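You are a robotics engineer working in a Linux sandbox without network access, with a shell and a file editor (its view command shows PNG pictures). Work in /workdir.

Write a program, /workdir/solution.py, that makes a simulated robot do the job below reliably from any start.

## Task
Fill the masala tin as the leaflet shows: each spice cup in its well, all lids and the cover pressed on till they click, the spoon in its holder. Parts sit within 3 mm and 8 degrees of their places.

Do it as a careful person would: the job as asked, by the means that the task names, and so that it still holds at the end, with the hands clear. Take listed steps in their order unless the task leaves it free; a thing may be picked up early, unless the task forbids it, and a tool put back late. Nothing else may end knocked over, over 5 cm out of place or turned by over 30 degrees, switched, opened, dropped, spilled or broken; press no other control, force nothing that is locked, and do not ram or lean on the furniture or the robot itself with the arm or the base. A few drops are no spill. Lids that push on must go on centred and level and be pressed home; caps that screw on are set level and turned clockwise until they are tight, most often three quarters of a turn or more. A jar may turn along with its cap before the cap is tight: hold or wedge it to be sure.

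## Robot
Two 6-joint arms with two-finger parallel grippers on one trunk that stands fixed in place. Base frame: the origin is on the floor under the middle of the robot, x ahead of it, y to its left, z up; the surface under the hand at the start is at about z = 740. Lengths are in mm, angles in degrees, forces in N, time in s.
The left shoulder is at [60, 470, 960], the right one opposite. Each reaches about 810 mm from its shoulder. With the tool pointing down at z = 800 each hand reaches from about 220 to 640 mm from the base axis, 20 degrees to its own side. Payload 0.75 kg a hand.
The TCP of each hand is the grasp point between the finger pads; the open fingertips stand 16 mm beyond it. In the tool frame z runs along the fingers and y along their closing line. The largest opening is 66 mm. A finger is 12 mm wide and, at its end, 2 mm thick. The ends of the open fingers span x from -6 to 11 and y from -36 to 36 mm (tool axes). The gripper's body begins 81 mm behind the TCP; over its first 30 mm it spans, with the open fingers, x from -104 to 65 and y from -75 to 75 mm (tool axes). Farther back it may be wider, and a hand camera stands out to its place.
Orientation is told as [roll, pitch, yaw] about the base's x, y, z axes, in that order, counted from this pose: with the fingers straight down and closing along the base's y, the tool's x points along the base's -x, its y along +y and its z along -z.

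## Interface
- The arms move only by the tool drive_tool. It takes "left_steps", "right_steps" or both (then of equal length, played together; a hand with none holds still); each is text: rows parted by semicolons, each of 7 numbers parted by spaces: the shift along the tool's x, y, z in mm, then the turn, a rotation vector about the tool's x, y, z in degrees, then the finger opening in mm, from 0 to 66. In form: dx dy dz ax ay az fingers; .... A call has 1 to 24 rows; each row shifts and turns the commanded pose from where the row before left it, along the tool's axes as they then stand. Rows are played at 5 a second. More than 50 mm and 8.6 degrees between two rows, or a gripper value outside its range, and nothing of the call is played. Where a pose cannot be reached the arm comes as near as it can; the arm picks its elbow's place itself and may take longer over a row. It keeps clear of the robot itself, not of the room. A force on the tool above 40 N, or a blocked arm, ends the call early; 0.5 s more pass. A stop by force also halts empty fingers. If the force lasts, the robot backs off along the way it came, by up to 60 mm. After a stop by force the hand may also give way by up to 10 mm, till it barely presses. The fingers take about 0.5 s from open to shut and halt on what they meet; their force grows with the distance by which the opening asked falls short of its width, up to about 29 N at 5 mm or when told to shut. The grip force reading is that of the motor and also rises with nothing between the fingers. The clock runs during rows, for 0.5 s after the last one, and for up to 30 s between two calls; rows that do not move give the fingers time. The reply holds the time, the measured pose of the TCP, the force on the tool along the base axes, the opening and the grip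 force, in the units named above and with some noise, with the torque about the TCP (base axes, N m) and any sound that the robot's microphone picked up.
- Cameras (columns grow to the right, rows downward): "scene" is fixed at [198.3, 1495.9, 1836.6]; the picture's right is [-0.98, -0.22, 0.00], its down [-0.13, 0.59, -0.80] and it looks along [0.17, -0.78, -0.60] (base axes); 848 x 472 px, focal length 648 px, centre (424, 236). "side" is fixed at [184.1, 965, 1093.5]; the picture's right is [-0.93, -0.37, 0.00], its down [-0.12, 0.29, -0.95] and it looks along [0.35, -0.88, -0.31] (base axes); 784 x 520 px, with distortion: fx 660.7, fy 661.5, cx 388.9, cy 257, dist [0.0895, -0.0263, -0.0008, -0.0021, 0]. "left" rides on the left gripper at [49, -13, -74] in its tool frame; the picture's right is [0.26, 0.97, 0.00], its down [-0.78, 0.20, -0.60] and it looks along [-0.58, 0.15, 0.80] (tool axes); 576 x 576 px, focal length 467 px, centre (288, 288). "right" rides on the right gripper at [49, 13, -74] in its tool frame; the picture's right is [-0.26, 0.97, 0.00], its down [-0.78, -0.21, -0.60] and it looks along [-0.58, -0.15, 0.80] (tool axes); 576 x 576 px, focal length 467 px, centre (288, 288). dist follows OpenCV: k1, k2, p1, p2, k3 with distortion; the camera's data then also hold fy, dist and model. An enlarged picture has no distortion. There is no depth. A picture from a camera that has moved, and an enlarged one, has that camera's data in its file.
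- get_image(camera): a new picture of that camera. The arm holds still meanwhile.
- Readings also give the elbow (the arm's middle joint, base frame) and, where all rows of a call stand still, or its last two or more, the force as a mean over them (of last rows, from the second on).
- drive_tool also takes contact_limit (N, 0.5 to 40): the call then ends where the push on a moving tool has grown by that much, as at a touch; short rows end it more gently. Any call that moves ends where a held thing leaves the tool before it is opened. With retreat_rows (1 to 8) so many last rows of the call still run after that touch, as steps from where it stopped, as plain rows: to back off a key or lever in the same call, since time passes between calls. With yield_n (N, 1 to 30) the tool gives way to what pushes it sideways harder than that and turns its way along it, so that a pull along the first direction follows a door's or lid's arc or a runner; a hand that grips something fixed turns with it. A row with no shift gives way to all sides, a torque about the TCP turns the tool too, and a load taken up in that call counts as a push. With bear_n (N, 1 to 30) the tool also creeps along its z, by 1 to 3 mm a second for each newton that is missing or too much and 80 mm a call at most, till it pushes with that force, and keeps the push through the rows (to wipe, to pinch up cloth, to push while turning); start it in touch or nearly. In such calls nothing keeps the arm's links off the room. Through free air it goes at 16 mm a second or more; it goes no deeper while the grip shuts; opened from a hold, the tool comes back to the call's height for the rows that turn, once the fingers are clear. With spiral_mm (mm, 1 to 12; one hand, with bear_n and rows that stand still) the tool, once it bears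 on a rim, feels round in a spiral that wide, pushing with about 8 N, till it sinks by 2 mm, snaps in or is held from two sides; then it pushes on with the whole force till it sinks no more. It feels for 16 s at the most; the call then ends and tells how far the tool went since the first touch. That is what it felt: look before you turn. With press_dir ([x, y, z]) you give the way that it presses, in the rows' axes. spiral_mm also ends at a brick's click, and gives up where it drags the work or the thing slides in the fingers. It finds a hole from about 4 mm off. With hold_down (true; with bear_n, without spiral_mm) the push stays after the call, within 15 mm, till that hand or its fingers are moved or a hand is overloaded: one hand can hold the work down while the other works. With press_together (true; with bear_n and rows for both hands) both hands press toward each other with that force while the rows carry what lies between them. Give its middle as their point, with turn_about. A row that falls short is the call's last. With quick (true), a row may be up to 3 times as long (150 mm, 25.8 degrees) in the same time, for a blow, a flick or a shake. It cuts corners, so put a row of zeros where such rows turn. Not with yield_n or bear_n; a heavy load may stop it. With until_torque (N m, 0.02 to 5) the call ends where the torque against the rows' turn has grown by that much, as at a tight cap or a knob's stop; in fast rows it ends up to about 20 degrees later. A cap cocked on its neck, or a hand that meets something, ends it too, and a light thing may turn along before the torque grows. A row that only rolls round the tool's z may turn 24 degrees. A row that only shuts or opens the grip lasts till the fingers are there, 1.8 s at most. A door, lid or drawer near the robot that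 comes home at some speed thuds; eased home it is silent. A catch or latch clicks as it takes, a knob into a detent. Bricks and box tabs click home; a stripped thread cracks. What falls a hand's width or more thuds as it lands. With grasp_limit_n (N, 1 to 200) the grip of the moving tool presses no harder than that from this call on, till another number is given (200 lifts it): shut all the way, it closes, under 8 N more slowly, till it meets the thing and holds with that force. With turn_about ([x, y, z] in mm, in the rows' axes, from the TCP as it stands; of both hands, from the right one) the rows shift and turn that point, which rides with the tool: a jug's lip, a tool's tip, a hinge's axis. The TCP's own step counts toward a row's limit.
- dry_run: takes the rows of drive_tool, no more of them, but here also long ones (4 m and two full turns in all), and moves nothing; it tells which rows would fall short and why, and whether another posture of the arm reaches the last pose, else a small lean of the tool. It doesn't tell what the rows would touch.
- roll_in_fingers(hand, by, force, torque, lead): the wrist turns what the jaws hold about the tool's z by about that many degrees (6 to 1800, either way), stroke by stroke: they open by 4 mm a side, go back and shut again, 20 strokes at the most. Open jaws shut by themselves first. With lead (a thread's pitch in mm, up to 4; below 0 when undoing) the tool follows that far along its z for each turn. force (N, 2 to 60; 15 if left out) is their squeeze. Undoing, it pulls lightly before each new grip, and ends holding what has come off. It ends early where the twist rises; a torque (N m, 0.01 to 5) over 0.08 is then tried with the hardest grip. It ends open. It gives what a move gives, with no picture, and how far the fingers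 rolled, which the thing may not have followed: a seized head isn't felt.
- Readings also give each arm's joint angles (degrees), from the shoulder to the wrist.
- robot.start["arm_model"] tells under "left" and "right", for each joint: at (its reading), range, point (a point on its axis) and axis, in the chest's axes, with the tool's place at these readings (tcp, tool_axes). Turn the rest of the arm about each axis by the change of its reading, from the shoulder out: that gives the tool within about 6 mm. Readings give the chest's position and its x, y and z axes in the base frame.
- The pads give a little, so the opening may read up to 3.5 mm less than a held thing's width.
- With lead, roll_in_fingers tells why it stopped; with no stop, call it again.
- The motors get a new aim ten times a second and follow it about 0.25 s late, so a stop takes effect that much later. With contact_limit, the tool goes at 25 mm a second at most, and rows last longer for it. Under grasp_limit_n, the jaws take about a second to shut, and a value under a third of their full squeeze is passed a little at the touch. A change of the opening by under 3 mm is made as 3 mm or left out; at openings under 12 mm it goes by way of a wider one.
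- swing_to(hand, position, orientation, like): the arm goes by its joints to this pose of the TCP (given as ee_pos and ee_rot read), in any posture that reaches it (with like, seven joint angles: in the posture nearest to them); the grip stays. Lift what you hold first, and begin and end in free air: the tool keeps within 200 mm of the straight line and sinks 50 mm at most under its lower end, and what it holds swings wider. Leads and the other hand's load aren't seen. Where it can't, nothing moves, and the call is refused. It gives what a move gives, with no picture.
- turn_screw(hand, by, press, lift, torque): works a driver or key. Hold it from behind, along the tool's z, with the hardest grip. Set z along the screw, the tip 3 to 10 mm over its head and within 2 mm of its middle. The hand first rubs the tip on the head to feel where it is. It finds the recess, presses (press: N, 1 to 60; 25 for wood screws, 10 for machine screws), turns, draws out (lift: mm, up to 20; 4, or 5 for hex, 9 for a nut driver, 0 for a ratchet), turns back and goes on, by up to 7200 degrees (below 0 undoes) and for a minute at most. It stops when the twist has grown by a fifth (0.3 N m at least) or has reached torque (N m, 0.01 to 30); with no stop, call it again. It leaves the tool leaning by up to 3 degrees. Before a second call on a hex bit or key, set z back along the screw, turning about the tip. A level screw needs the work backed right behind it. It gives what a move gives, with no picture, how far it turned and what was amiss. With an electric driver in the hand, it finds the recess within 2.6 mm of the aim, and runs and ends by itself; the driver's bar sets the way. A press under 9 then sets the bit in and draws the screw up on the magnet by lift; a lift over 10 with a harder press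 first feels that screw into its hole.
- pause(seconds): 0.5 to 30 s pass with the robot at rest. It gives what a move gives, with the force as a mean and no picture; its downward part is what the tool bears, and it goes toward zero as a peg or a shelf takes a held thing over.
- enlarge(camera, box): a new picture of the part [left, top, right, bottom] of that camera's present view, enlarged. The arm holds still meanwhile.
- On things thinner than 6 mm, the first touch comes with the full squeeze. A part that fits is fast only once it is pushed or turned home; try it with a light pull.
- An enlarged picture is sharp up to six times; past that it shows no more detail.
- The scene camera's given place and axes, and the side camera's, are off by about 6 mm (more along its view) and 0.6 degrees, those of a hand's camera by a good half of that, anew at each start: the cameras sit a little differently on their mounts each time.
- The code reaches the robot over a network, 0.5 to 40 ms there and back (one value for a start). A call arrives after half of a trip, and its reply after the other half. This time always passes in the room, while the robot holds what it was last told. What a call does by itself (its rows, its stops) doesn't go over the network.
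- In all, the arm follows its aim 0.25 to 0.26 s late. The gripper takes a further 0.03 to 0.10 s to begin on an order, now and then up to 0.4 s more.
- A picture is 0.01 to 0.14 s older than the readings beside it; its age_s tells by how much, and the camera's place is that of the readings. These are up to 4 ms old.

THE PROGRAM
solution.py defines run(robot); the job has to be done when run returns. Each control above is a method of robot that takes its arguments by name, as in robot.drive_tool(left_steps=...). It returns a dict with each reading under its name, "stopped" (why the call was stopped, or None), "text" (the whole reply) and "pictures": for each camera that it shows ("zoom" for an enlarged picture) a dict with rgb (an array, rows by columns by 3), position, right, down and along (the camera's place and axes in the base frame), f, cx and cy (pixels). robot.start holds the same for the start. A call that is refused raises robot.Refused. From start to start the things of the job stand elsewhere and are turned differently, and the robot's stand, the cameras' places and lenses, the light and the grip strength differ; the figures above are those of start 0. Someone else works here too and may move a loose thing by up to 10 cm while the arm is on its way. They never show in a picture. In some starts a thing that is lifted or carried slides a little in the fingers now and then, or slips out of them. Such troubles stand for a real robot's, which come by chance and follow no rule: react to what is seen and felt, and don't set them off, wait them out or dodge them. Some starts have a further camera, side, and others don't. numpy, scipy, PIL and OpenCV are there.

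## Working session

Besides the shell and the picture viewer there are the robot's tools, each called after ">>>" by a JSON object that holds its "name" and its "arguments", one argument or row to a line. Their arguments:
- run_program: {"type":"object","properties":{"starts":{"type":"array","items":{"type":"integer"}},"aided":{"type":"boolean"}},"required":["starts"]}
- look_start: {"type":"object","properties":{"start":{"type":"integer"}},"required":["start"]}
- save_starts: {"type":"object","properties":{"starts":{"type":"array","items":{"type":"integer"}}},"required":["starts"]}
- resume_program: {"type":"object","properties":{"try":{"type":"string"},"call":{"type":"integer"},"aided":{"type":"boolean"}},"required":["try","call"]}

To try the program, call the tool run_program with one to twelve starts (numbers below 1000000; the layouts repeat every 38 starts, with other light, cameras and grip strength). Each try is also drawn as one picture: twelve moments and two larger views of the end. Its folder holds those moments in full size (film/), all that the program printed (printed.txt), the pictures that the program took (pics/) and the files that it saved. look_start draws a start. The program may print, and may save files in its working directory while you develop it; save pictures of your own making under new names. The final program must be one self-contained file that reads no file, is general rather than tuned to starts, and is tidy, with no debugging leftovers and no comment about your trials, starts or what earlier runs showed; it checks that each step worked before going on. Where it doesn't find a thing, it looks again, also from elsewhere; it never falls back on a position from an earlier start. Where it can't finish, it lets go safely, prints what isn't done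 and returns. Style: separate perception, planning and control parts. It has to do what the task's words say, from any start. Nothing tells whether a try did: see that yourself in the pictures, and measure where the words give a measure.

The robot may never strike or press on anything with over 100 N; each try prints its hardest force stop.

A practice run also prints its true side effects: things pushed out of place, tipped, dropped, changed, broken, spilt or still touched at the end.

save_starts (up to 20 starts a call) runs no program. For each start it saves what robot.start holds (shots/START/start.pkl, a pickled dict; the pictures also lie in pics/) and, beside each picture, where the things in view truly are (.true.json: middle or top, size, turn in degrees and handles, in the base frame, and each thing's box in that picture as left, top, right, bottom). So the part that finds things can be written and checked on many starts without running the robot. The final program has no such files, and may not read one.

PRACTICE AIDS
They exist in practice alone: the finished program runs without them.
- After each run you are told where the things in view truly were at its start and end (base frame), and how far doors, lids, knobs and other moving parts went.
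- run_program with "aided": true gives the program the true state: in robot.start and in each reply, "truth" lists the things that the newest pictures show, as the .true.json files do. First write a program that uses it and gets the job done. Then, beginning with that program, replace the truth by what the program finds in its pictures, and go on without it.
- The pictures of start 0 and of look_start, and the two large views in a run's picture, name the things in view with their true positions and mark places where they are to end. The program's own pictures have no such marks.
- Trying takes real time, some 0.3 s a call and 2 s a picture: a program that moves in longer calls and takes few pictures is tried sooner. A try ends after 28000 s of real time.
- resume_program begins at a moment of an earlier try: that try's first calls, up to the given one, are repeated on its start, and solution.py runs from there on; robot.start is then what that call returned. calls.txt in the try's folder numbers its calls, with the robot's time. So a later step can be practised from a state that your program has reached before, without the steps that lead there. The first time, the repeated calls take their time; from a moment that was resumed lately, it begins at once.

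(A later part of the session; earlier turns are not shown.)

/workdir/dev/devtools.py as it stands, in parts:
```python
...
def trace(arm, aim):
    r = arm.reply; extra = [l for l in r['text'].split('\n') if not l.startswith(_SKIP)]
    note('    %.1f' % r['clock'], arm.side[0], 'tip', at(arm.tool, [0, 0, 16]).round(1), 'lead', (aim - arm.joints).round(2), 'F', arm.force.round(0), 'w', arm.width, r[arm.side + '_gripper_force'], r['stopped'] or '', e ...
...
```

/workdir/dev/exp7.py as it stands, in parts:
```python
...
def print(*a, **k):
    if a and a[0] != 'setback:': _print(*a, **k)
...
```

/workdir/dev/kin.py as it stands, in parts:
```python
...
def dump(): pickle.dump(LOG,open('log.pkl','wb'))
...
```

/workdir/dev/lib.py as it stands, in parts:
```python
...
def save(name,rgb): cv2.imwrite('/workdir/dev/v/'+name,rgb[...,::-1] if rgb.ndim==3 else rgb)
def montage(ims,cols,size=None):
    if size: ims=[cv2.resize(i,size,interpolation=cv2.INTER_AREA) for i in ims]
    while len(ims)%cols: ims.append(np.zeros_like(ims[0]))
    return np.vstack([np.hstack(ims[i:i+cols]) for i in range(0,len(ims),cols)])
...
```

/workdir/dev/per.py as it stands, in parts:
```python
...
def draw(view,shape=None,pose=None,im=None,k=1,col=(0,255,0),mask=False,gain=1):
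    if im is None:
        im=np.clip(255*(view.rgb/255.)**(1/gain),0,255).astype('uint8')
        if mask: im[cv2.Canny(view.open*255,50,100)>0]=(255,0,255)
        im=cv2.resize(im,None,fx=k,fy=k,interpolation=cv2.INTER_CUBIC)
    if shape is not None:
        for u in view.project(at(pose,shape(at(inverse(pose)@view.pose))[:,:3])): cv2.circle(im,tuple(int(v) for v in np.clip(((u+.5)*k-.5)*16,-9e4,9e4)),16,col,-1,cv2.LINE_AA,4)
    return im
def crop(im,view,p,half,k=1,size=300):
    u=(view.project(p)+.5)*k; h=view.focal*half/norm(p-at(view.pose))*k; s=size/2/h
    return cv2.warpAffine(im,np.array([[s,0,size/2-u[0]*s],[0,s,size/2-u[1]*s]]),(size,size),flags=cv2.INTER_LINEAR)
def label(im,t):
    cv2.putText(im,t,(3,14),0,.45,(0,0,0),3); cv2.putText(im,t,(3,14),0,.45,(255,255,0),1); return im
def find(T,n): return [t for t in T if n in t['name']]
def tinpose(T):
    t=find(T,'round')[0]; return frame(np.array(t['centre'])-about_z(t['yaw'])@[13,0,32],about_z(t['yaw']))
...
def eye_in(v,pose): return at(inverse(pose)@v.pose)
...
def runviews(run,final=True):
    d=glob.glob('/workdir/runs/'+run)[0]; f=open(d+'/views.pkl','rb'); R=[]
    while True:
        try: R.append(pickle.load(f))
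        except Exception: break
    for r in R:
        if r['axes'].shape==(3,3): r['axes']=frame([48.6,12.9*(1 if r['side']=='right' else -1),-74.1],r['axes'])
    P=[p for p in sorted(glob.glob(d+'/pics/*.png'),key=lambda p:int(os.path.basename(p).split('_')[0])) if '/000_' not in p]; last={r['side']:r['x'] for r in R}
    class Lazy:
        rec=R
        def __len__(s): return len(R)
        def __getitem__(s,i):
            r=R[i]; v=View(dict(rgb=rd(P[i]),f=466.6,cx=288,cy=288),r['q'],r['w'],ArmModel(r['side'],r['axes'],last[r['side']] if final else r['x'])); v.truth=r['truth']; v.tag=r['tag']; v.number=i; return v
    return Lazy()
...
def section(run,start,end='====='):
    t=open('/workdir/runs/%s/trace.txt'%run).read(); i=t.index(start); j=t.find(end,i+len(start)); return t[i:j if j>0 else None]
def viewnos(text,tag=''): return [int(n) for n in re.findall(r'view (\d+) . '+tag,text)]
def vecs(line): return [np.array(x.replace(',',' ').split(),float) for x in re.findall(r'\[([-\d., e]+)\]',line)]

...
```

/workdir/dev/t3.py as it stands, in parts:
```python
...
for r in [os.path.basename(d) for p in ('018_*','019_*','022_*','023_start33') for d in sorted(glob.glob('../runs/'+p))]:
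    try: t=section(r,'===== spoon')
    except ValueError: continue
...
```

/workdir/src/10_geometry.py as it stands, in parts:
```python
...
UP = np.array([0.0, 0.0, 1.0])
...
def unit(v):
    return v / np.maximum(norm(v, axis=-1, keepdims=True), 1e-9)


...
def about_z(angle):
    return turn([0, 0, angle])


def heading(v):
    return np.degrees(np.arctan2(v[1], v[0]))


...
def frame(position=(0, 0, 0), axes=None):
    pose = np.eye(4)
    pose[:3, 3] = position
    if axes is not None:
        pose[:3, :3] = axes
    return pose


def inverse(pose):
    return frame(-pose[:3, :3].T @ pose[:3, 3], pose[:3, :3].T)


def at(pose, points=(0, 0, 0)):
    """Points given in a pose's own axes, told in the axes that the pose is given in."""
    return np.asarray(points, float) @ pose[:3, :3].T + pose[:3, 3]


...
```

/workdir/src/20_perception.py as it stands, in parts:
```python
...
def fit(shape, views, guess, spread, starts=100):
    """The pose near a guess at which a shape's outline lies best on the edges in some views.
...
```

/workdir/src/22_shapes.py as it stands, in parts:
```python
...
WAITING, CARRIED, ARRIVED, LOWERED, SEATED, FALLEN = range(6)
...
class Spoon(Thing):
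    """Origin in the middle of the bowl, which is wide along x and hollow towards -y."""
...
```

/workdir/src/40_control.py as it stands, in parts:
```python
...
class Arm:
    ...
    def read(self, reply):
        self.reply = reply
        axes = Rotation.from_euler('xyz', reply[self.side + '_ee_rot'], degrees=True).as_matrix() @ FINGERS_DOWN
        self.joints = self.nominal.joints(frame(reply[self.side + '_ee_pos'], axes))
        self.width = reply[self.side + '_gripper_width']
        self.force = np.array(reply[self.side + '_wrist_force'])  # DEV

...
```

>>> {"name": "run_program", "arguments": {
  "starts": [228,229,230,231,232,233,234,235,236,237,238,239],
  "aided": true
}}

```text
start 228: the program ran to its end; ended at 694 s after 523 calls; force stops 0; side effects: none; picture: runs/033_start228/film.png
truly, at the start (base frame, mm): round spice tin middle [523.0, 49.0, 772.0], turned 3.0 degrees; cardamom cup middle [413.0, 315.0, 766.0], turned -90.0 degrees; turmeric cup middle [292.0, 197.0, 766.0], turned -93.0 degrees; chilli cup middle [501.0, 431.0, 766.0], turned 91.0 degrees; rock salt cup middle [324.0, 497.0, 758.0], turned -2.0 degrees; mustard seed cup middle [413.0, 230.0, 766.0], turned -90.0 degrees; rose petal cup middle [329.0, 315.0, 766.0], turned -90.0 degrees; cumin cup middle [413.0, 400.0, 766.0], turned -90.0 degrees; brass spice spoon middle [581.0, 230.0, 787.0], turned -90.0 degrees; clear cup lid middle [507.0, 333.0, 759.0], turned -145.0 degrees; clear cup lid middle [500.0, 250.0, 759.0], turned -98.0 degrees; clear cup lid middle [600.0, 400.0, 759.0], turned -30.0 degrees; clear cup lid middle [735.0, 305.0, 751.0], turned -92.0 degrees; clear cup lid middle [344.0, -137.0, 757.0], turned -158.0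 degrees; clear cup lid middle [297.0, -273.0, 759.0], turned 11.0 degrees; clear cup lid middle [285.0, -385.0, 758.0], turned -120.0 degrees
truly, at the end (base frame, mm): round spice tin middle [361.0, 28.0, 772.0], turned 5.0 degrees; cardamom cup middle [349.0, 27.0, 762.0], turned -87.0 degrees; turmeric cup middle [399.0, 62.0, 762.0], turned 159.0 degrees; chilli cup middle [343.0, 89.0, 762.0], turned -18.0 degrees; rock salt cup middle [293.0, 54.0, 762.0], turned -77.0 degrees; mustard seed cup middle [298.0, -8.0, 762.0], turned -159.0 degrees; rose petal cup middle [355.0, -34.0, 762.0], turned 57.0 degrees; cumin cup middle [405.0, 2.0, 762.0], turned 119.0 degrees; brass spice spoon middle [464.0, 38.0, 787.0], turned 4.0 degrees; clear cup lid middle [298.0, -8.0, 785.0], turned -144.0 degrees; clear cup lid middle [293.0, 54.0, 785.0], turned -162.0 degrees; clear cup lid middle [343.0, 89.0, 785.0], turned -123.0 degrees; clear cup lid middle [349.0, 27.0, 785.0], turned -165.0 degrees; clear cup lid middle [355.0, -34.0, 785.0], turned -150.0 degrees; clear cup lid middle [405.0, 2.0, 785.0], turned 134.0 degrees; clear cup lid middle [399.0, 62.0, 785.0], turned 66.0 degrees
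The tin is filled and closed.

start 229: the program ran to its end; ended at 800 s after 616 calls; force stops 0; side effects: none; picture: runs/033_start229/film.png
truly, at the start (base frame, mm): round spice tin middle [497.0, -63.0, 772.0], turned -99.0 degrees; cardamom cup middle [335.0, 397.0, 758.0], turned 7.0 degrees; turmeric cup middle [283.0, 123.0, 765.0], turned -16.0 degrees; chilli cup middle [555.0, 360.0, 763.0], turned -151.0 degrees; rock salt cup middle [452.0, 395.0, 758.0], turned -94.0 degrees; mustard seed cup middle [413.0, 130.0, 766.0], turned -90.0 degrees; rose petal cup middle [392.0, 226.0, 766.0], turned -96.0 degrees; cumin cup middle [300.0, 256.0, 766.0], turned 98.0 degrees; brass spice spoon middle [581.0, 130.0, 787.0], turned -90.0 degrees; clear cup lid middle [505.0, 255.0, 759.0], turned 5.0 degrees; clear cup lid middle [497.0, 130.0, 759.0], turned 90.0 degrees; clear cup lid middle [693.0, 291.0, 751.0], turned 53.0 degrees; clear cup lid middle [581.0, 215.0, 759.0], turned 90.0 degrees; clear cup lid middle [333.0, -263.0, 759.0], turned -119.0 degrees; clear cup lid middle [323.0, -388.0, 759.0], turned 93.0 degrees; clear cup lid middle [292.0, -477.0, 759.0], turned -18.0 degrees
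truly, at the end (base frame, mm): round spice tin middle [342.0, -45.0, 772.0], turned -99.0 degrees; cardamom cup middle [344.0, -33.0, 762.0], turned 44.0 degrees; turmeric cup middle [367.0, -90.0, 762.0], turned 76.0 degrees; chilli cup middle [404.0, -41.0, 762.0], turned 84.0 degrees; rock salt cup middle [382.0, 17.0, 762.0], turned 114.0 degrees; mustard seed cup middle [322.0, 26.0, 762.0], turned 127.0 degrees; rose petal cup middle [283.0, -22.0, 762.0], turned -156.0 degrees; cumin cup middle [305.0, -79.0, 762.0], turned 126.0 degrees; brass spice spoon middle [326.0, -147.0, 787.0], turned -101.0 degrees; clear cup lid middle [344.0, -33.0, 785.0], turned -62.0 degrees; clear cup lid middle [322.0, 26.0, 785.0], turned 4.0 degrees; clear cup lid middle [404.0, -41.0, 785.0], turned 31.0 degrees; clear cup lid middle [382.0, 17.0, 785.0], turned 77.0 degrees; clear cup lid middle [305.0, -79.0, 785.0], turned -106.0 degrees; clear cup lid middle [367.0, -90.0, 785.0], turned -176.0 degrees; clear cup lid middle [283.0, -22.0, 785.0], turned -25.0 degrees
setback: the spoon is not home
setback: the spoon is not home
setback: the spoon is not home
setback: the spoon is not home
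setback: the spoon is not home
setback: the spoon is not home
The tin is filled and closed.

start 230: the program ran to its end; ended at 703 s after 520 calls; force stops 0; side effects: none; picture: runs/033_start230/film.png
truly, at the start (base frame, mm): round spice tin middle [493.0, 21.0, 772.0], turned -79.0 degrees; cardamom cup middle [413.0, 315.0, 766.0], turned -90.0 degrees; turmeric cup middle [318.0, 173.0, 764.0], turned 85.0 degrees; chilli cup middle [313.0, 401.0, 766.0], turned 47.0 degrees; rock salt cup middle [372.0, 500.0, 758.0], turned -145.0 degrees; mustard seed cup middle [413.0, 230.0, 766.0], turned -90.0 degrees; rose petal cup middle [340.0, 302.0, 766.0], turned 165.0 degrees; cumin cup middle [413.0, 400.0, 766.0], turned -90.0 degrees; brass spice spoon middle [581.0, 230.0, 787.0], turned -90.0 degrees; clear cup lid middle [503.0, 503.0, 751.0], turned -152.0 degrees; clear cup lid middle [490.0, 244.0, 759.0], turned -104.0 degrees; clear cup lid middle [617.0, 419.0, 759.0], turned -105.0 degrees; clear cup lid middle [731.0, 338.0, 751.0], turned 106.0 degrees; clear cup lid middle [327.0, -172.0, 759.0], turned -149.0 degrees; clear cup lid middle [327.0, -439.0, 751.0], turned 91.0 degrees; clear cup lid middle [300.0, -354.0, 759.0], turned 151.0 degrees
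truly, at the end (base frame, mm): round spice tin middle [353.0, 8.0, 772.0], turned -78.0 degrees; cardamom cup middle [351.0, 20.0, 762.0], turned -84.0 degrees; turmeric cup middle [392.0, -25.0, 762.0], turned 124.0 degrees; chilli cup middle [411.0, 34.0, 762.0], turned -95.0 degrees; rock salt cup middle [369.0, 79.0, 762.0], turned 32.0 degrees; mustard seed cup middle [309.0, 65.0, 762.0], turned 166.0 degrees; rose petal cup middle [290.0, 7.0, 762.0], turned 155.0 degrees; cumin cup middle [333.0, -38.0, 762.0], turned 2.0 degrees; brass spice spoon middle [375.0, -92.0, 787.0], turned -78.0 degrees; clear cup lid middle [309.0, 65.0, 785.0], turned 133.0 degrees; clear cup lid middle [369.0, 79.0, 785.0], turned -95.0 degrees; clear cup lid middle [351.0, 20.0, 785.0], turned 152.0 degrees; clear cup lid middle [411.0, 34.0, 785.0], turned 95.0 degrees; clear cup lid middle [333.0, -38.0, 785.0], turned -144.0 degrees; clear cup lid middle [290.0, 7.0, 785.0], turned 91.0 degrees; clear cup lid middle [392.0, -25.0, 785.0], turned -103.0 degrees
The tin is filled and closed.

start 231: the program ran to its end; ended at 707 s after 527 calls; force stops 0; side effects: none; picture: runs/033_start231/film.png
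truly, at the start (base frame, mm): round spice tin middle [502.0, 100.0, 772.0], turned -174.0 degrees; cardamom cup middle [450.0, 408.0, 766.0], turned 147.0 degrees; turmeric cup middle [340.0, 272.0, 766.0], turned 104.0 degrees; chilli cup middle [423.0, 509.0, 763.0], turned 98.0 degrees; rock salt cup middle [329.0, 450.0, 766.0], turned -90.0 degrees; mustard seed cup middle [413.0, 280.0, 766.0], turned -90.0 degrees; rose petal cup middle [329.0, 365.0, 766.0], turned -90.0 degrees; cumin cup middle [318.0, 557.0, 758.0], turned 74.0 degrees; brass spice spoon middle [581.0, 280.0, 787.0], turned -90.0 degrees; clear cup lid middle [528.0, 555.0, 751.0], turned 150.0 degrees; clear cup lid middle [500.0, 314.0, 759.0], turned -13.0 degrees; clear cup lid middle [607.0, 453.0, 759.0], turned 111.0 degrees; clear cup lid middle [744.0, 329.0, 751.0], turned 168.0 degrees; clear cup lid middle [418.0, -94.0, 757.0], turned -164.0 degrees; clear cup lid middle [319.0, -226.0, 759.0], turned 86.0 degrees; clear cup lid middle [325.0, -331.0, 759.0], turned -157.0 degrees
truly, at the end (base frame, mm): round spice tin middle [335.0, 37.0, 772.0], turned -175.0 degrees; cardamom cup middle [348.0, 38.0, 762.0], turned 102.0 degrees; turmeric cup middle [297.0, 4.0, 762.0], turned 116.0 degrees; chilli cup middle [353.0, -23.0, 762.0], turned -99.0 degrees; rock salt cup middle [404.0, 12.0, 762.0], turned 15.0 degrees; mustard seed cup middle [398.0, 73.0, 762.0], turned -83.0 degrees; rose petal cup middle [342.0, 100.0, 762.0], turned -148.0 degrees; cumin cup middle [292.0, 65.0, 762.0], turned 20.0 degrees; brass spice spoon middle [231.0, 29.0, 787.0], turned -175.0 degrees; clear cup lid middle [348.0, 38.0, 785.0], turned 147.0 degrees; clear cup lid middle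 [342.0, 100.0, 785.0], turned -79.0 degrees; clear cup lid middle [404.0, 12.0, 785.0], turned -68.0 degrees; clear cup lid middle [398.0, 73.0, 785.0], turned -128.0 degrees; clear cup lid middle [292.0, 65.0, 785.0], turned 87.0 degrees; clear cup lid middle [297.0, 4.0, 785.0], turned 77.0 degrees; clear cup lid middle [353.0, -23.0, 785.0], turned -90.0 degrees
setback: the rock salt cup is no longer under the hand
The tin is filled and closed.

start 232: the program ran to its end; ended at 747 s after 571 calls; force stops 0; side effects: none; picture: runs/033_start232/film.png
truly, at the start (base frame, mm): round spice tin middle [572.0, 44.0, 772.0], turned -88.0 degrees; cardamom cup middle [513.0, 365.0, 766.0], turned -90.0 degrees; turmeric cup middle [429.0, 238.0, 766.0], turned -91.0 degrees; chilli cup middle [523.0, 548.0, 758.0], turned 153.0 degrees; rock salt cup middle [437.0, 502.0, 765.0], turned 107.0 degrees; mustard seed cup middle [513.0, 280.0, 766.0], turned -90.0 degrees; rose petal cup middle [429.0, 365.0, 766.0], turned -90.0 degrees; cumin cup middle [658.0, 551.0, 758.0], turned 9.0 degrees; brass spice spoon middle [681.0, 280.0, 787.0], turned -90.0 degrees; clear cup lid middle [525.0, 442.0, 759.0], turned 10.0 degrees; clear cup lid middle [605.0, 263.0, 759.0], turned 89.0 degrees; clear cup lid middle [630.0, 448.0, 759.0], turned -91.0 degrees; clear cup lid middle [657.0, 365.0, 759.0], turned 60.0 degrees; clear cup lid middle [445.0, -152.0, 759.0], turned 74.0 degrees; clear cup lid middle [431.0, -234.0, 759.0], turned 93.0 degrees; clear cup lid middle [401.0, -316.0, 759.0], turned 121.0 degrees
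truly, at the end (base frame, mm): round spice tin middle [445.0, 31.0, 772.0], turned -84.0 degrees; cardamom cup middle [444.0, 44.0, 762.0], turned -121.0 degrees; turmeric cup middle [479.0, -6.0, 762.0], turned 174.0 degrees; chilli cup middle [505.0, 49.0, 762.0], turned 47.0 degrees; rock salt cup middle [469.0, 99.0, 762.0], turned -110.0 degrees; mustard seed cup middle [408.0, 93.0, 762.0], turned 135.0 degrees; rose petal cup middle [383.0, 38.0, 762.0], turned -164.0 degrees; cumin cup middle [419.0, -12.0, 762.0], turned -88.0 degrees; brass spice spoon middle [455.0, -71.0, 787.0], turned -84.0 degrees; clear cup lid middle [469.0, 99.0, 785.0], turned -32.0 degrees; clear cup lid middle [444.0, 44.0, 785.0], turned 38.0 degrees; clear cup lid middle [408.0, 93.0, 785.0], turned -112.0 degrees; clear cup lid middle [505.0, 49.0, 785.0], turned 27.0 degrees; clear cup lid middle [383.0, 38.0, 785.0], turned -13.0 degrees; clear cup lid middle [419.0, -12.0, 785.0], turned 14.0 degrees; clear cup lid middle [479.0, -6.0, 785.0], turned -101.0 degrees
setback: the rose petal cup is no longer under the hand
setback: the spoon is not home
The tin is filled and closed.

start 233: the program ran to its end; ended at 773 s after 534 calls; force stops 0; side effects: none; picture: runs/033_start233/film.png
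truly, at the start (base frame, mm): round spice tin middle [488.0, -26.0, 772.0], turned 28.0 degrees; cardamom cup middle [413.0, 265.0, 766.0], turned -90.0 degrees; turmeric cup middle [276.0, 172.0, 763.0], turned 20.0 degrees; chilli cup middle [497.0, 350.0, 766.0], turned -90.0 degrees; rock salt cup middle [303.0, 402.0, 765.0], turned 7.0 degrees; mustard seed cup middle [413.0, 180.0, 766.0], turned -90.0 degrees; rose petal cup middle [540.0, 456.0, 758.0], turned 9.0 degrees; cumin cup middle [406.0, 441.0, 758.0], turned 81.0 degrees; brass spice spoon middle [581.0, 180.0, 787.0], turned -90.0 degrees; clear cup lid middle [497.0, 265.0, 759.0], turned 90.0 degrees; clear cup lid middle [279.0, 277.0, 756.0], turned 48.0 degrees; clear cup lid middle [733.0, 248.0, 751.0], turned 58.0 degrees; clear cup lid middle [523.0, 186.0, 759.0], turned 156.0 degrees; clear cup lid middle [335.0, -210.0, 759.0], turned -172.0 degrees; clear cup lid middle [285.0, -296.0, 758.0], turned -26.0 degrees; clear cup lid middle [329.0, -410.0, 759.0], turned 90.0 degrees
truly, at the end (base frame, mm): round spice tin middle [367.0, 20.0, 772.0], turned 27.0 degrees; cardamom cup middle [356.0, 14.0, 762.0], turned -106.0 degrees; turmeric cup middle [389.0, 65.0, 762.0], turned -121.0 degrees; chilli cup middle [328.0, 69.0, 762.0], turned -116.0 degrees; rock salt cup middle [295.0, 17.0, 762.0], turned -51.0 degrees; mustard seed cup middle [322.0, -37.0, 762.0], turned -143.0 degrees; rose petal cup middle [384.0, -42.0, 762.0], turned -108.0 degrees; cumin cup middle [418.0, 11.0, 762.0], turned -82.0 degrees; brass spice spoon middle [460.0, 66.0, 787.0], turned 27.0 degrees; clear cup lid middle [356.0, 14.0, 785.0], turned 27.0 degrees; clear cup lid middle [389.0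, 65.0, 785.0], turned -75.0 degrees; clear cup lid middle [328.0, 69.0, 785.0], turned -76.0 degrees; clear cup lid middle [322.0, -37.0, 785.0], turned 175.0 degrees; clear cup lid middle [384.0, -42.0, 785.0], turned -137.0 degrees; clear cup lid middle [418.0, 11.0, 785.0], turned 138.0 degrees; clear cup lid middle [295.0, 17.0, 785.0], turned 73.0 degrees
setback: the left arm was stopped: stopped in row 1 (left hand): the held thing left the tool; the commanded pose is now the measured one
The tin is filled and closed.

start 234: the program ran to its end; ended at 675 s after 510 calls; force stops 0; side effects: none; picture: runs/033_start234/film.png
truly, at the start (base frame, mm): round spice tin middle [449.0, 0.0, 772.0], turned -84.0 degrees; cardamom cup middle [492.0, 499.0, 758.0], turned -167.0 degrees; turmeric cup middle [300.0, 213.0, 766.0], turned -52.0 degrees; chilli cup middle [311.0, 502.0, 758.0], turned 120.0 degrees; rock salt cup middle [298.0, 386.0, 766.0], turned 176.0 degrees; mustard seed cup middle [399.0, 209.0, 766.0], turned -64.0 degrees; rose petal cup middle [410.0, 330.0, 766.0], turned -174.0 degrees; cumin cup middle [414.0, 467.0, 762.0], turned 90.0 degrees; brass spice spoon middle [581.0, 230.0, 787.0], turned -90.0 degrees; clear cup lid middle [497.0, 315.0, 759.0], turned 90.0 degrees; clear cup lid middle [493.0, 168.0, 755.0], turned -4.0 degrees; clear cup lid middle [697.0, 418.0, 751.0], turned 100.0 degrees; clear cup lid middle [673.0, 322.0, 751.0], turned 104.0 degrees; clear cup lid middle [298.0, -184.0, 759.0], turned -48.0 degrees; clear cup lid middle [301.0, -284.0, 759.0], turned 90.0 degrees; clear cup lid middle [306.0, -405.0, 759.0], turned -108.0 degrees
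truly, at the end (base frame, mm): round spice tin middle [351.0, 11.0, 772.0], turned -83.0 degrees; cardamom cup middle [350.0, 25.0, 762.0], turned 80.0 degrees; turmeric cup middle [387.0, -26.0, 762.0], turned 64.0 degrees; chilli cup middle [412.0, 32.0, 762.0], turned -33.0 degrees; rock salt cup middle [374.0, 81.0, 762.0], turned 59.0 degrees; mustard seed cup middle [314.0, 74.0, 762.0], turned 154.0 degrees; rose petal cup middle [289.0, 18.0, 762.0], turned 128.0 degrees; cumin cup middle [326.0, -33.0, 762.0], turned 82.0 degrees; brass spice spoon middle [364.0, -91.0, 787.0], turned -82.0 degrees; clear cup lid middle [314.0, 74.0, 785.0], turned 23.0 degrees; clear cup lid middle [350.0, 25.0, 785.0], turned -38.0 degrees; clear cup lid middle [412.0, 32.0, 785.0], turned 87.0 degrees; clear cup lid middle [374.0, 81.0, 785.0], turned 144.0 degrees; clear cup lid middle [326.0, -33.0, 785.0], turned -112.0 degrees; clear cup lid middle [289.0, 18.0, 785.0], turned 59.0 degrees; clear cup lid middle [387.0, -26.0, 785.0], turned 7.0 degrees
setback: the spoon is not home
The tin is filled and closed.

start 235: the program ran to its end; ended at 705 s after 532 calls; force stops 0; side effects: none; picture: runs/033_start235/film.png
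truly, at the start (base frame, mm): round spice tin middle [416.0, 67.0, 772.0], turned -178.0 degrees; cardamom cup middle [413.0, 315.0, 766.0], turned -90.0 degrees; turmeric cup middle [340.0, 256.0, 766.0], turned -96.0 degrees; chilli cup middle [497.0, 400.0, 766.0], turned -90.0 degrees; rock salt cup middle [388.0, 452.0, 765.0], turned 56.0 degrees; mustard seed cup middle [413.0, 230.0, 766.0], turned -90.0 degrees; rose petal cup middle [331.0, 343.0, 766.0], turned 9.0 degrees; cumin cup middle [589.0, 500.0, 758.0], turned -39.0 degrees; brass spice spoon middle [581.0, 230.0, 787.0], turned -90.0 degrees; clear cup lid middle [497.0, 315.0, 759.0], turned 90.0 degrees; clear cup lid middle [497.0, 230.0, 759.0], turned 90.0 degrees; clear cup lid middle [610.0, 404.0, 759.0], turned 175.0 degrees; clear cup lid middle [704.0, 291.0, 751.0], turned 49.0 degrees; clear cup lid middle [302.0, -214.0, 759.0], turned -22.0 degrees; clear cup lid middle [312.0, -292.0, 759.0], turned 90.0 degrees; clear cup lid middle [319.0, -409.0, 759.0], turned -84.0 degrees
truly, at the end (base frame, mm): round spice tin middle [335.0, 23.0, 772.0], turned -180.0 degrees; cardamom cup middle [349.0, 23.0, 762.0], turned -126.0 degrees; turmeric cup middle [295.0, -8.0, 762.0], turned -180.0 degrees; chilli cup middle [348.0, -38.0, 762.0], turned 81.0 degrees; rock salt cup middle [402.0, -8.0, 762.0], turned 97.0 degrees; mustard seed cup middle [402.0, 54.0, 762.0], turned -118.0 degrees; rose petal cup middle [349.0, 85.0, 762.0], turned -77.0 degrees; cumin cup middle [295.0, 53.0, 762.0], turned -106.0 degrees; brass spice spoon middle [233.0, 22.0, 787.0], turned -180.0 degrees; clear cup lid middle [349.0, 85.0, 785.0], turned 11.0 degrees; clear cup lid middle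 [349.0, 23.0, 785.0], turned 36.0 degrees; clear cup lid middle [402.0, 54.0, 785.0], turned 87.0 degrees; clear cup lid middle [402.0, -8.0, 785.0], turned 23.0 degrees; clear cup lid middle [295.0, -8.0, 785.0], turned -42.0 degrees; clear cup lid middle [348.0, -38.0, 785.0], turned 153.0 degrees; clear cup lid middle [295.0, 53.0, 785.0], turned -134.0 degrees
setback: the spoon is not home
The tin is filled and closed.

start 236: the program ran to its end; ended at 703 s after 523 calls; force stops 0; side effects: none; picture: runs/033_start236/film.png
truly, at the start (base frame, mm): round spice tin middle [547.0, -105.0, 772.0], turned -179.0 degrees; cardamom cup middle [421.0, 295.0, 766.0], turned 102.0 degrees; turmeric cup middle [379.0, 130.0, 766.0], turned -90.0 degrees; chilli cup middle [558.0, 276.0, 766.0], turned 174.0 degrees; rock salt cup middle [636.0, 390.0, 758.0], turned -177.0 degrees; mustard seed cup middle [461.0, 147.0, 766.0], turned -168.0 degrees; rose petal cup middle [379.0, 215.0, 766.0], turned -90.0 degrees; cumin cup middle [530.0, 391.0, 758.0], turned -155.0 degrees; brass spice spoon middle [631.0, 130.0, 787.0], turned -90.0 degrees; clear cup lid middle [376.0, 388.0, 751.0], turned 10.0 degrees; clear cup lid middle [547.0, 130.0, 759.0], turned 90.0 degrees; clear cup lid middle [631.0, 300.0, 759.0], turned 90.0 degrees; clear cup lid middle [631.0, 215.0, 759.0], turned 90.0 degrees; clear cup lid middle [357.0, -270.0, 759.0], turned -23.0 degrees; clear cup lid middle [361.0, -388.0, 759.0], turned 157.0 degrees; clear cup lid middle [364.0, -479.0, 759.0], turned -153.0 degrees
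truly, at the end (base frame, mm): round spice tin middle [381.0, -29.0, 772.0], turned -180.0 degrees; cardamom cup middle [394.0, -29.0, 762.0], turned 117.0 degrees; turmeric cup middle [342.0, -60.0, 762.0], turned 16.0 degrees; chilli cup middle [396.0, -91.0, 762.0], turned 23.0 degrees; rock salt cup middle [448.0, -60.0, 762.0], turned 180.0 degrees; mustard seed cup middle [448.0, 2.0, 762.0], turned 120.0 degrees; rose petal cup middle [394.0, 32.0, 762.0], turned 170.0 degrees; cumin cup middle [342.0, 2.0, 762.0], turned -155.0 degrees; brass spice spoon middle [280.0, -30.0, 787.0], turned -178.0 degrees; clear cup lid middle [342.0, 2.0, 785.0], turned -31.0 degrees; clear cup lid middle [394.0, 32.0, 785.0], turned 18.0 degrees; clear cup lid middle [394.0, -29.0, 785.0], turned 50.0 degrees; clear cup lid middle [448.0, 2.0, 785.0], turned 79.0 degrees; clear cup lid middle [342.0, -60.0, 785.0], turned -26.0 degrees; clear cup lid middle [396.0, -91.0, 785.0], turned -123.0 degrees; clear cup lid middle [448.0, -60.0, 785.0], turned -25.0 degrees
setback: the rock salt cup is no longer under the hand
The tin is filled and closed.

start 237: the program ran to its end; ended at 698 s after 539 calls; force stops 0; side effects: none; picture: runs/033_start237/film.png
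truly, at the start (base frame, mm): round spice tin middle [480.0, -11.0, 772.0], turned 172.0 degrees; cardamom cup middle [363.0, 312.0, 766.0], turned -59.0 degrees; turmeric cup middle [300.0, 170.0, 763.0], turned 61.0 degrees; chilli cup middle [479.0, 490.0, 758.0], turned 177.0 degrees; rock salt cup middle [581.0, 490.0, 758.0], turned -154.0 degrees; mustard seed cup middle [413.0, 230.0, 766.0], turned -90.0 degrees; rose petal cup middle [302.0, 485.0, 758.0], turned 138.0 degrees; cumin cup middle [396.0, 497.0, 758.0], turned -158.0 degrees; brass spice spoon middle [581.0, 230.0, 787.0], turned -90.0 degrees; clear cup lid middle [500.0, 350.0, 759.0], turned -91.0 degrees; clear cup lid middle [497.0, 230.0, 759.0], turned 90.0 degrees; clear cup lid middle [717.0, 303.0, 751.0], turned -11.0 degrees; clear cup lid middle [618.0, 293.0, 759.0], turned -6.0 degrees; clear cup lid middle [330.0, -208.0, 759.0], turned 84.0 degrees; clear cup lid middle [304.0, -350.0, 759.0], turned -86.0 degrees; clear cup lid middle [300.0, -434.0, 756.0], turned 92.0 degrees
truly, at the end (base frame, mm): round spice tin middle [333.0, 17.0, 772.0], turned 169.0 degrees; cardamom cup middle [345.0, 15.0, 762.0], turned -38.0 degrees; turmeric cup middle [288.0, -5.0, 762.0], turned 3.0 degrees; chilli cup middle [334.0, -45.0, 762.0], turned 12.0 degrees; rock salt cup middle [392.0, -25.0, 762.0], turned -39.0 degrees; mustard seed cup middle [403.0, 36.0, 762.0], turned -86.0 degrees; rose petal cup middle [357.0, 75.0, 762.0], turned 38.0 degrees; cumin cup middle [299.0, 55.0, 762.0], turned 106.0 degrees; brass spice spoon middle [232.0, 37.0, 787.0], turned 169.0 degrees; clear cup lid middle [357.0, 75.0, 785.0], turned 178.0 degrees; clear cup lid middle [345.0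, 15.0, 785.0], turned 89.0 degrees; clear cup lid middle [392.0, -25.0, 785.0], turned -40.0 degrees; clear cup lid middle [403.0, 36.0, 785.0], turned -73.0 degrees; clear cup lid middle [334.0, -45.0, 785.0], turned 119.0 degrees; clear cup lid middle [288.0, -5.0, 785.0], turned -98.0 degrees; clear cup lid middle [299.0, 55.0, 785.0], turned 94.0 degrees
setback: the cumin cup is no longer under the hand
The tin is filled and closed.

start 238: the program ran to its end; ended at 923 s after 566 calls; force stops 0; side effects: none; picture: runs/033_start238/film.png
truly, at the start (base frame, mm): round spice tin middle [514.0, 26.0, 772.0], turned 104.0 degrees; cardamom cup middle [413.0, 315.0, 766.0], turned -90.0 degrees; turmeric cup middle [299.0, 239.0, 766.0], turned 114.0 degrees; chilli cup middle [544.0, 492.0, 758.0], turned -125.0 degrees; rock salt cup middle [321.0, 430.0, 766.0], turned 17.0 degrees; mustard seed cup middle [383.0, 220.0, 766.0], turned 1.0 degrees; rose petal cup middle [329.0, 315.0, 766.0], turned -90.0 degrees; cumin cup middle [437.0, 407.0, 766.0], turned 24.0 degrees; brass spice spoon middle [581.0, 230.0, 787.0], turned -90.0 degrees; clear cup lid middle [497.0, 315.0, 759.0], turned 90.0 degrees; clear cup lid middle [497.0, 230.0, 759.0], turned 90.0 degrees; clear cup lid middle [694.0, 338.0, 751.0], turned 98.0 degrees; clear cup lid middle [706.0, 425.0, 751.0], turned 99.0 degrees; clear cup lid middle [285.0, -176.0, 758.0], turned -98.0 degrees; clear cup lid middle [329.0, -275.0, 759.0], turned 90.0 degrees; clear cup lid middle [299.0, -413.0, 757.0], turned 94.0 degrees
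truly, at the end (base frame, mm): round spice tin middle [349.0, 42.0, 772.0], turned 108.0 degrees; cardamom cup middle [352.0, 29.0, 762.0], turned -169.0 degrees; turmeric cup middle [307.0, 72.0, 762.0], turned 117.0 degrees; chilli cup middle [294.0, 10.0, 762.0], turned 99.0 degrees; rock salt cup middle [340.0, -30.0, 762.0], turned 76.0 degrees; mustard seed cup middle [398.0, -12.0, 762.0], turned 140.0 degrees; rose petal cup middle [410.0, 49.0, 762.0], turned -178.0 degrees; cumin cup middle [366.0, 90.0, 762.0], turned -41.0 degrees; brass spice spoon middle [317.0, 140.0, 787.0], turned 108.0 degrees; clear cup lid middle [366.0, 90.0, 785.0], turned 27.0 degrees; clear cup lid middle [352.0, 29.0, 785.0], turned 38.0 degrees; clear cup lid middle [410.0, 49.0, 785.0], turned 85.0 degrees; clear cup lid middle [307.0, 72.0, 785.0], turned -121.0 degrees; clear cup lid middle [340.0, -30.0, 785.0], turned 166.0 degrees; clear cup lid middle [294.0, 10.0, 785.0], turned 70.0 degrees; clear cup lid middle [398.0, -12.0, 785.0], turned -90.0 degrees
setback: the left arm was stopped: stopped in row 8 (left hand): the held thing left the tool; the commanded pose is now the measured one
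setback: the rock salt cup is no longer under the hand
The tin is filled and closed.

start 239: the program ran to its end; ended at 719 s after 538 calls; force stops 0; side effects: none; picture: runs/033_start239/film.png
truly, at the start (base frame, mm): round spice tin middle [445.0, -102.0, 772.0], turned -17.0 degrees; cardamom cup middle [563.0, 406.0, 758.0], turned 13.0 degrees; turmeric cup middle [316.0, 79.0, 765.0], turned 51.0 degrees; chilli cup middle [454.0, 297.0, 766.0], turned -163.0 degrees; rock salt cup middle [373.0, 226.0, 766.0], turned 9.0 degrees; mustard seed cup middle [413.0, 130.0, 766.0], turned -90.0 degrees; rose petal cup middle [309.0, 401.0, 758.0], turned 74.0 degrees; cumin cup middle [454.0, 396.0, 758.0], turned -170.0 degrees; brass spice spoon middle [581.0, 130.0, 787.0], turned -90.0 degrees; clear cup lid middle [497.0, 215.0, 759.0], turned 90.0 degrees; clear cup lid middle [497.0, 130.0, 759.0], turned 90.0 degrees; clear cup lid middle [581.0, 300.0, 759.0], turned 90.0 degrees; clear cup lid middle [678.0, 258.0, 751.0], turned 44.0 degrees; clear cup lid middle [329.0, -290.0, 759.0], turned 90.0 degrees; clear cup lid middle [470.0, -533.0, 751.0], turned -170.0 degrees; clear cup lid middle [292.0, -461.0, 759.0], turned 32.0 degrees
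truly, at the end (base frame, mm): round spice tin middle [359.0, -29.0, 772.0], turned -17.0 degrees; cardamom cup middle [347.0, -26.0, 762.0], turned -49.0 degrees; turmeric cup middle [408.0, -12.0, 762.0], turned 137.0 degrees; chilli cup middle [365.0, 34.0, 762.0], turned 59.0 degrees; rock salt cup middle [305.0, 19.0, 762.0], turned -71.0 degrees; mustard seed cup middle [287.0, -40.0, 762.0], turned -86.0 degrees; rose petal cup middle [329.0, -84.0, 762.0], turned 89.0 degrees; cumin cup middle [389.0, -70.0, 762.0], turned -89.0 degrees; brass spice spoon middle [458.0, -60.0, 787.0], turned -17.0 degrees; clear cup lid middle [365.0, 34.0, 785.0], turned 4.0 degrees; clear cup lid middle [305.0, 19.0, 785.0], turned -46.0 degrees; clear cup lid middle [287.0, -40.0, 785.0], turned 65.0 degrees; clear cup lid middle [347.0, -26.0, 785.0], turned -24.0 degrees; clear cup lid middle [389.0, -70.0, 785.0], turned 158.0 degrees; clear cup lid middle [329.0, -84.0, 785.0], turned -177.0 degrees; clear cup lid middle [408.0, -12.0, 785.0], turned -167.0 degrees
setback: the lid is no longer under the hand
The tin is filled and closed.
```

```bash
cd /workdir/dev && cat > spoonlog.py <<'E'
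from per import *
import sys
for d in sorted(sum((glob.glob('/workdir/runs/'+p) for p in sys.argv[1:]),[])):
    t=open(d+'/trace.txt').read()
    if '===== spoon' not in t: continue
    t=t[t.index('===== spoon'):]; V=runviews(os.path.basename(d)); print(os.path.basename(d)); tin=None
    for l in t.split('\n'):
        m=re.match(r'  view (\d+)',l)
        if m: n=int(m[1])
        if l.startswith('  locate'): loc=l[15:33]
        if l.startswith('  tin'): tn=l[6:16]
        if l.startswith(('pick','place','SETBACK')): print('   ',l[:130])
        if l.startswith('confirm'):
            T=V.rec[n]['truth'] or []; sp=find(T,'spoon'); tin=tinpose(T) if find(T,'round') else tin
            print('   ',n,l[13:],loc,tn,'TRUE',[(at(inverse(tin),s['centre']).round(1)-[116,0,47],round((s['yaw']-heading(tin[:3,0])+180)%360-180,1)) for s in sp if 'yaw' in s and tin is not None])
E
python spoonlog.py 033_start229 033_start232 033_start234 033_start235
```

```text
033_start229
    pick spoon left 1.67 [ 23.47  55.5   52.56  35.76  60.52 -79.5 ] lean -32 (0.7, 8) True at [574.97 128.96 808.59] 1
    place spoon [0.23] [0]
    143  [-0.9  -0.61 -0.53] 0.9 8.1 (np.float64(0.57), 0.58 0.71  TRUE [(array([0.2, 0.2, 0. ]), np.float64(1.0))]
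    SETBACK the spoon is not home
    145  [ 1.43 -0.62 -1.15] 1.4 4.7 (np.float64(0.65), 0.63 0.91  TRUE [(array([0.2, 0.2, 0. ]), np.float64(1.0))]
    147  [ 1.24 -3.12 -1.69] 1.1 6.0 (np.float64(0.62), 0.63 0.92  TRUE [(array([0.2, 0.2, 0. ]), np.float64(1.0))]
    SETBACK the spoon is not home
    149  [ 1.34 -0.71 -1.83] 1.4 5.2 (np.float64(0.61), 0.64 0.92  TRUE [(array([0.2, 0.2, 0. ]), np.float64(1.0))]
    pick spoon right 0.33 [ 52.81  24.66 104.69  -2.7   47.25 -24.59] lean 0 (0.7, 8) True at [ 319.84 -146.34  810.75] 1
    place spoon [0.1] [0]
    156  [ 1.97 -0.13 -1.36] 1.5 6.7 (np.float64(0.58), 0.65 0.92  TRUE [(array([0.2, 0.2, 0. ]), np.float64(-1.0))]
    SETBACK the spoon is not home
    157  [ 1.17  0.11 -0.71] 0.5 0.8 (np.float64(0.53), 0.58 0.93  TRUE [(array([0.2, 0.2, 0. ]), np.float64(-1.0))]
    159  [ 1.4  -0.49 -1.39] 1.5 6.6 (np.float64(0.63), 0.63 0.92  TRUE [(array([0.2, 0.2, 0. ]), np.float64(-1.0))]
    SETBACK the spoon is not home
    161  [ 0.95  1.14 -2.12] 1.5 5.7 (np.float64(0.63), 0.64 0.91  TRUE [(array([0.2, 0.2, 0. ]), np.float64(-1.0))]
    pick spoon right 0.35 [ 52.92  24.77 104.5   -2.9   47.35 -23.31] lean 0 (0.7, 8) True at [ 319.97 -145.63  810.74] 2
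    place spoon [0.16] [0]
    168  [ 1.3  -3.02 -1.7 ] 1.5 9.8 (np.float64(0.58), 0.63 0.93  TRUE [(array([0.2, 0.2, 0. ]), np.float64(-2.0))]
    SETBACK the spoon is not home
    169  [ 1.33 -0.25 -0.99] 0.3 1.3 (np.float64(0.55), 0.58 0.93  TRUE [(array([0.2, 0.2, 0. ]), np.float64(-2.0))]
    171  [ 1.76 -0.95 -1.34] 1.3 7.3 (np.float64(0.6),  0.64 0.93  TRUE [(array([0.2, 0.2, 0. ]), np.float64(-2.0))]
    SETBACK the spoon is not home
    172  [ 1.04  0.16 -0.98] 0.4 1.0 (np.float64(0.55), 0.59 0.94  TRUE [(array([0.2, 0.2, 0. ]), np.float64(-2.0))]
    173  [ 1.04 -0.04 -1.05] 0.6 1.1 (np.float64(0.53), 0.59 0.93  TRUE [(array([0.2, 0.2, 0. ]), np.float64(-2.0))]
033_start232
    pick spoon left 2.42 [  6.36  63.06  40.78  41.67  63.2  -72.99] lean -40 (0.7, 8) True at [690.97 270.31 808.36] 1
    place spoon [3.82] [0]
    149  [ 0.08 -0.02 -0.23] 0.7 8.3 (np.float64(0.61), 0.74 0.14  TRUE [(array([0.6, 0.2, 0. ]), np.float64(7.0))]
    SETBACK the spoon is not home
    150  [ 1.76  1.65 -0.59] 0.8 9.1 (np.float64(0.55), 0.61 0.97  TRUE [(array([0.6, 0.2, 0. ]), np.float64(7.0))]
    pick spoon right 0.26 [ 44.9   53.49  49.88   1.68  79.   -49.75] lean 4 (0.7, 8) True at [459.89 -77.8  812.35] 1
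    place spoon [0.11] [0]
    158  [ 0.12 -1.99 -1.91] 1.2 4.6 (np.float64(0.67), 0.61 0.84  TRUE [(array([-0.5, -0.7,  0. ]), np.float64(0.0))]
033_start234
    pick spoon left 0.38 [ 17.26  50.75  59.64  24.22  66.83 -81.05] lean -24 (0.7, 8) True at [588.48 231.17 810.27] 1
    place spoon [0.21] [0]
    141  [-0.51 -0.91 -0.56] 1.3 8.2 (np.float64(0.54), 0.59 0.52  TRUE [(array([-0.2,  0.5,  0. ]), np.float64(1.0))]
    SETBACK the spoon is not home
    142  [ 0.4  -0.83 -1.47] 0.6 0.8 (np.float64(0.54), 0.6 0.9 [3 TRUE [(array([-0.2,  0.5,  0. ]), np.float64(1.0))]
    144  [ 0.36 -2.17 -1.37] 1.0 1.5 (np.float64(0.74), 0.67 0.96  TRUE [(array([-0.2,  0.5,  0. ]), np.float64(1.0))]
033_start235
    pick spoon left 0.2 [ 23.08  53.67  50.73   5.38  73.5  -75.84] lean -8 (0.7, 8) True at [586.14 234.46 808.68] 1
    place spoon [0.22] [0]
    143  [-1.73 -3.6  -1.72] 0.9 178.9 (np.float64(0.65), 0.57 0.94  TRUE [(array([-1.,  1.,  0.]), np.float64(0.0))]
    SETBACK the spoon is not home
    144  [-2.14 -0.14 -0.82] 1.5 1.8 (np.float64(0.61), 0.65 0.2 [ TRUE [(array([-1.,  1.,  0.]), np.float64(0.0))]
    145  [-0.48 -0.95 -1.9 ] 1.3 1.3 (np.float64(0.63), 0.64 0.18  TRUE [(array([-1.,  1.,  0.]), np.float64(0.0))]
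```

```bash
cd /workdir/dev && cat > t.py <<'E'
from per import *
import per
per.note=lambda *a:None
rows=[];ims=[]
for d in sorted(sum((glob.glob('/workdir/runs/'+p) for p in ('02[79]_*','03[023]_*')),[])):
    t=open(d+'/trace.txt').read()
    if '===== spoon' not in t: continue
    t=t[t.index('===== spoon'):]; V=runviews(os.path.basename(d),final=False)
    for l in t.split('\n'):
        m=re.match(r'  view (\d+)',l)
        if m: n=int(m[1])
        if l.startswith('  locate') and 'None' not in l: p=vecs(l)[0]
        if l.startswith('confirm'):
            T=V.rec[n]['truth'] or []; sp=[s for s in find(T,'spoon') if 'yaw' in s]
            if not sp: continue
            v=V[n]; s=Spoon(); s.state=SEATED; s.pose=frame(p,about_z(sp[0]['yaw'])); e=unit(eye_in(v,s.pose))
            seen=fit(s.outline,[v],s.pose,(2,2,2,1,1,8),60)
            rows.append((round(heading(e)),round(np.degrees(np.arccos(e[2]))),round(heading((inverse(s.pose)@seen.pose)[:3,0]),1),round(seen.support,2),round(np.sqrt(np.linalg.inv(seen.information+np.diag([.25,.25,.25,1,1,.01]))[5,5]),1),os.path.basename(d),n))
            ims.append(label(crop(draw(v,s.outline,seen.pose,k=3),v,p-UP*10,32,3,200),'%d %.0f'%(rows[-1][0],rows[-1][2])))
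o=np.argsort([r[0] for r in rows])
for i in o: print(*rows[i][:5],end=' | ')
pickle.dump(rows,open('spoonrows.pkl','wb'))
save('z.png',montage([ims[i] for i in o][::2],8))
E
python t.py
```

```text
-180 39 1.6 0.57 1.7 | -177 40 -1.1 0.58 1.6 | -177 46 -1.3 0.59 1.6 | -177 47 0.6 0.57 1.6 | -176 40 -0.4 0.54 1.7 | -176 39 -0.3 0.58 1.7 | -175 43 -1.6 0.55 1.6 | -174 43 0.6 0.57 1.6 | -174 40 -1.2 0.6 1.6 | -173 47 -0.6 0.56 1.6 | -173 40 -1.1 0.62 1.6 | -171 47 -0.7 0.56 1.5 | -170 42 -0.6 0.58 1.5 | -170 40 -0.8 0.58 1.6 | -170 40 0.2 0.56 1.6 | -170 47 -0.7 0.61 1.6 | -170 46 -0.3 0.56 1.6 | -170 47 -1.3 0.59 1.6 | -169 41 -0.1 0.57 1.6 | -167 47 0.5 0.57 1.6 | -167 40 -1.5 0.55 1.7 | -166 40 -0.3 0.54 1.7 | -166 40 1.0 0.56 1.8 | -165 41 0.0 0.57 1.7 | -160 42 1.2 0.59 3.0 | -159 40 0.8 0.55 1.7 | -157 35 -0.6 0.53 1.7 | -154 40 -0.3 0.58 1.7 | -151 44 6.0 0.52 3.0 | -145 47 5.3 0.58 2.7 | -137 43 3.4 0.61 3.1 | -121 44 -1.4 0.72 1.9 | -120 45 -1.4 0.72 2.0 | -101 36 -1.3 0.7 2.2 | -98 40 1.6 0.65 2.4 | -91 36 0.6 0.63 2.3 | -77 43 -1.2 0.65 2.6 | -71 40 0.4 0.6 4.1 | -69 40 -0.6 0.6 4.0 | -62 42 -0.3 0.63 3.9 | -62 43 -0.9 0.72 3.6 | -58 44 -3.6 0.65 3.6 | -53 40 -2.9 0.56 3.7 | -46 40 1.1 0.73 1.7 | -45 39 1.4 0.73 1.7 | -36 42 -5.5 0.63 2.9 | -35 42 -5.1 0.56 3.0 | -35 42 -5.4 0.6 3.0 | -33 42 -5.9 0.54 3.2 | -33 42 -4.9 0.54 3.1 | -33 43 -4.7 0.6 3.0 | -33 42 -5.2 0.6 3.0 | -32 42 -4.7 0.58 3.1 | -19 40 0.4 0.58 1.7 | -18 40 -0.0 0.54 1.8 | -15 41 0.5 0.53 1.8 | -14 42 0.7 0.56 1.8 | -14 40 0.7 0.54 1.8 | -13 41 0.6 0.56 1.8 | -11 39 1.2 0.54 1.8 | -11 40 1.5 0.54 1.7 | -11 39 1.1 0.55 1.8 | -10 40 0.5 0.53 1.8 | -1 39 2.1 0.59 1.7 | 6 41 1.3 0.58 1.6 | 7 39 0.7 0.53 1.8 | 7 39 0.8 0.58 1.6 | 12 39 2.3 0.58 1.7 | 14 40 -0.8 0.54 1.7 | 19 41 0.9 0.55 1.6 | 21 41 2.1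 0.53 1.7 | 22 40 1.3 0.53 1.6 | 30 50 2.4 0.63 3.0 | 39 42 0.6 0.66 1.7 | 113 41 0.1 0.76 2.1 | 121 40 -1.1 0.68 2.1 | 155 40 0.7 0.62 1.7 | 157 41 0.1 0.6 1.6 | 165 40 1.3 0.62 1.5 | 172 40 0.3 0.62 1.5 | 173 48 -0.4 0.59 1.5 | 175 47 0.3 0.59 1.5 | 175 47 1.2 0.58 1.5 | 177 40 0.2 0.59 1.7 | 177 41 0.5 0.57 1.6 | 177 39 1.6 0.63 1.5 | 179 43 1.1 0.59 1.6 | 179 39 1.6 0.6 1.6 | 180 42 1.2 0.58 1.7 | 180 40 0.9 0.66 1.6 | 
```

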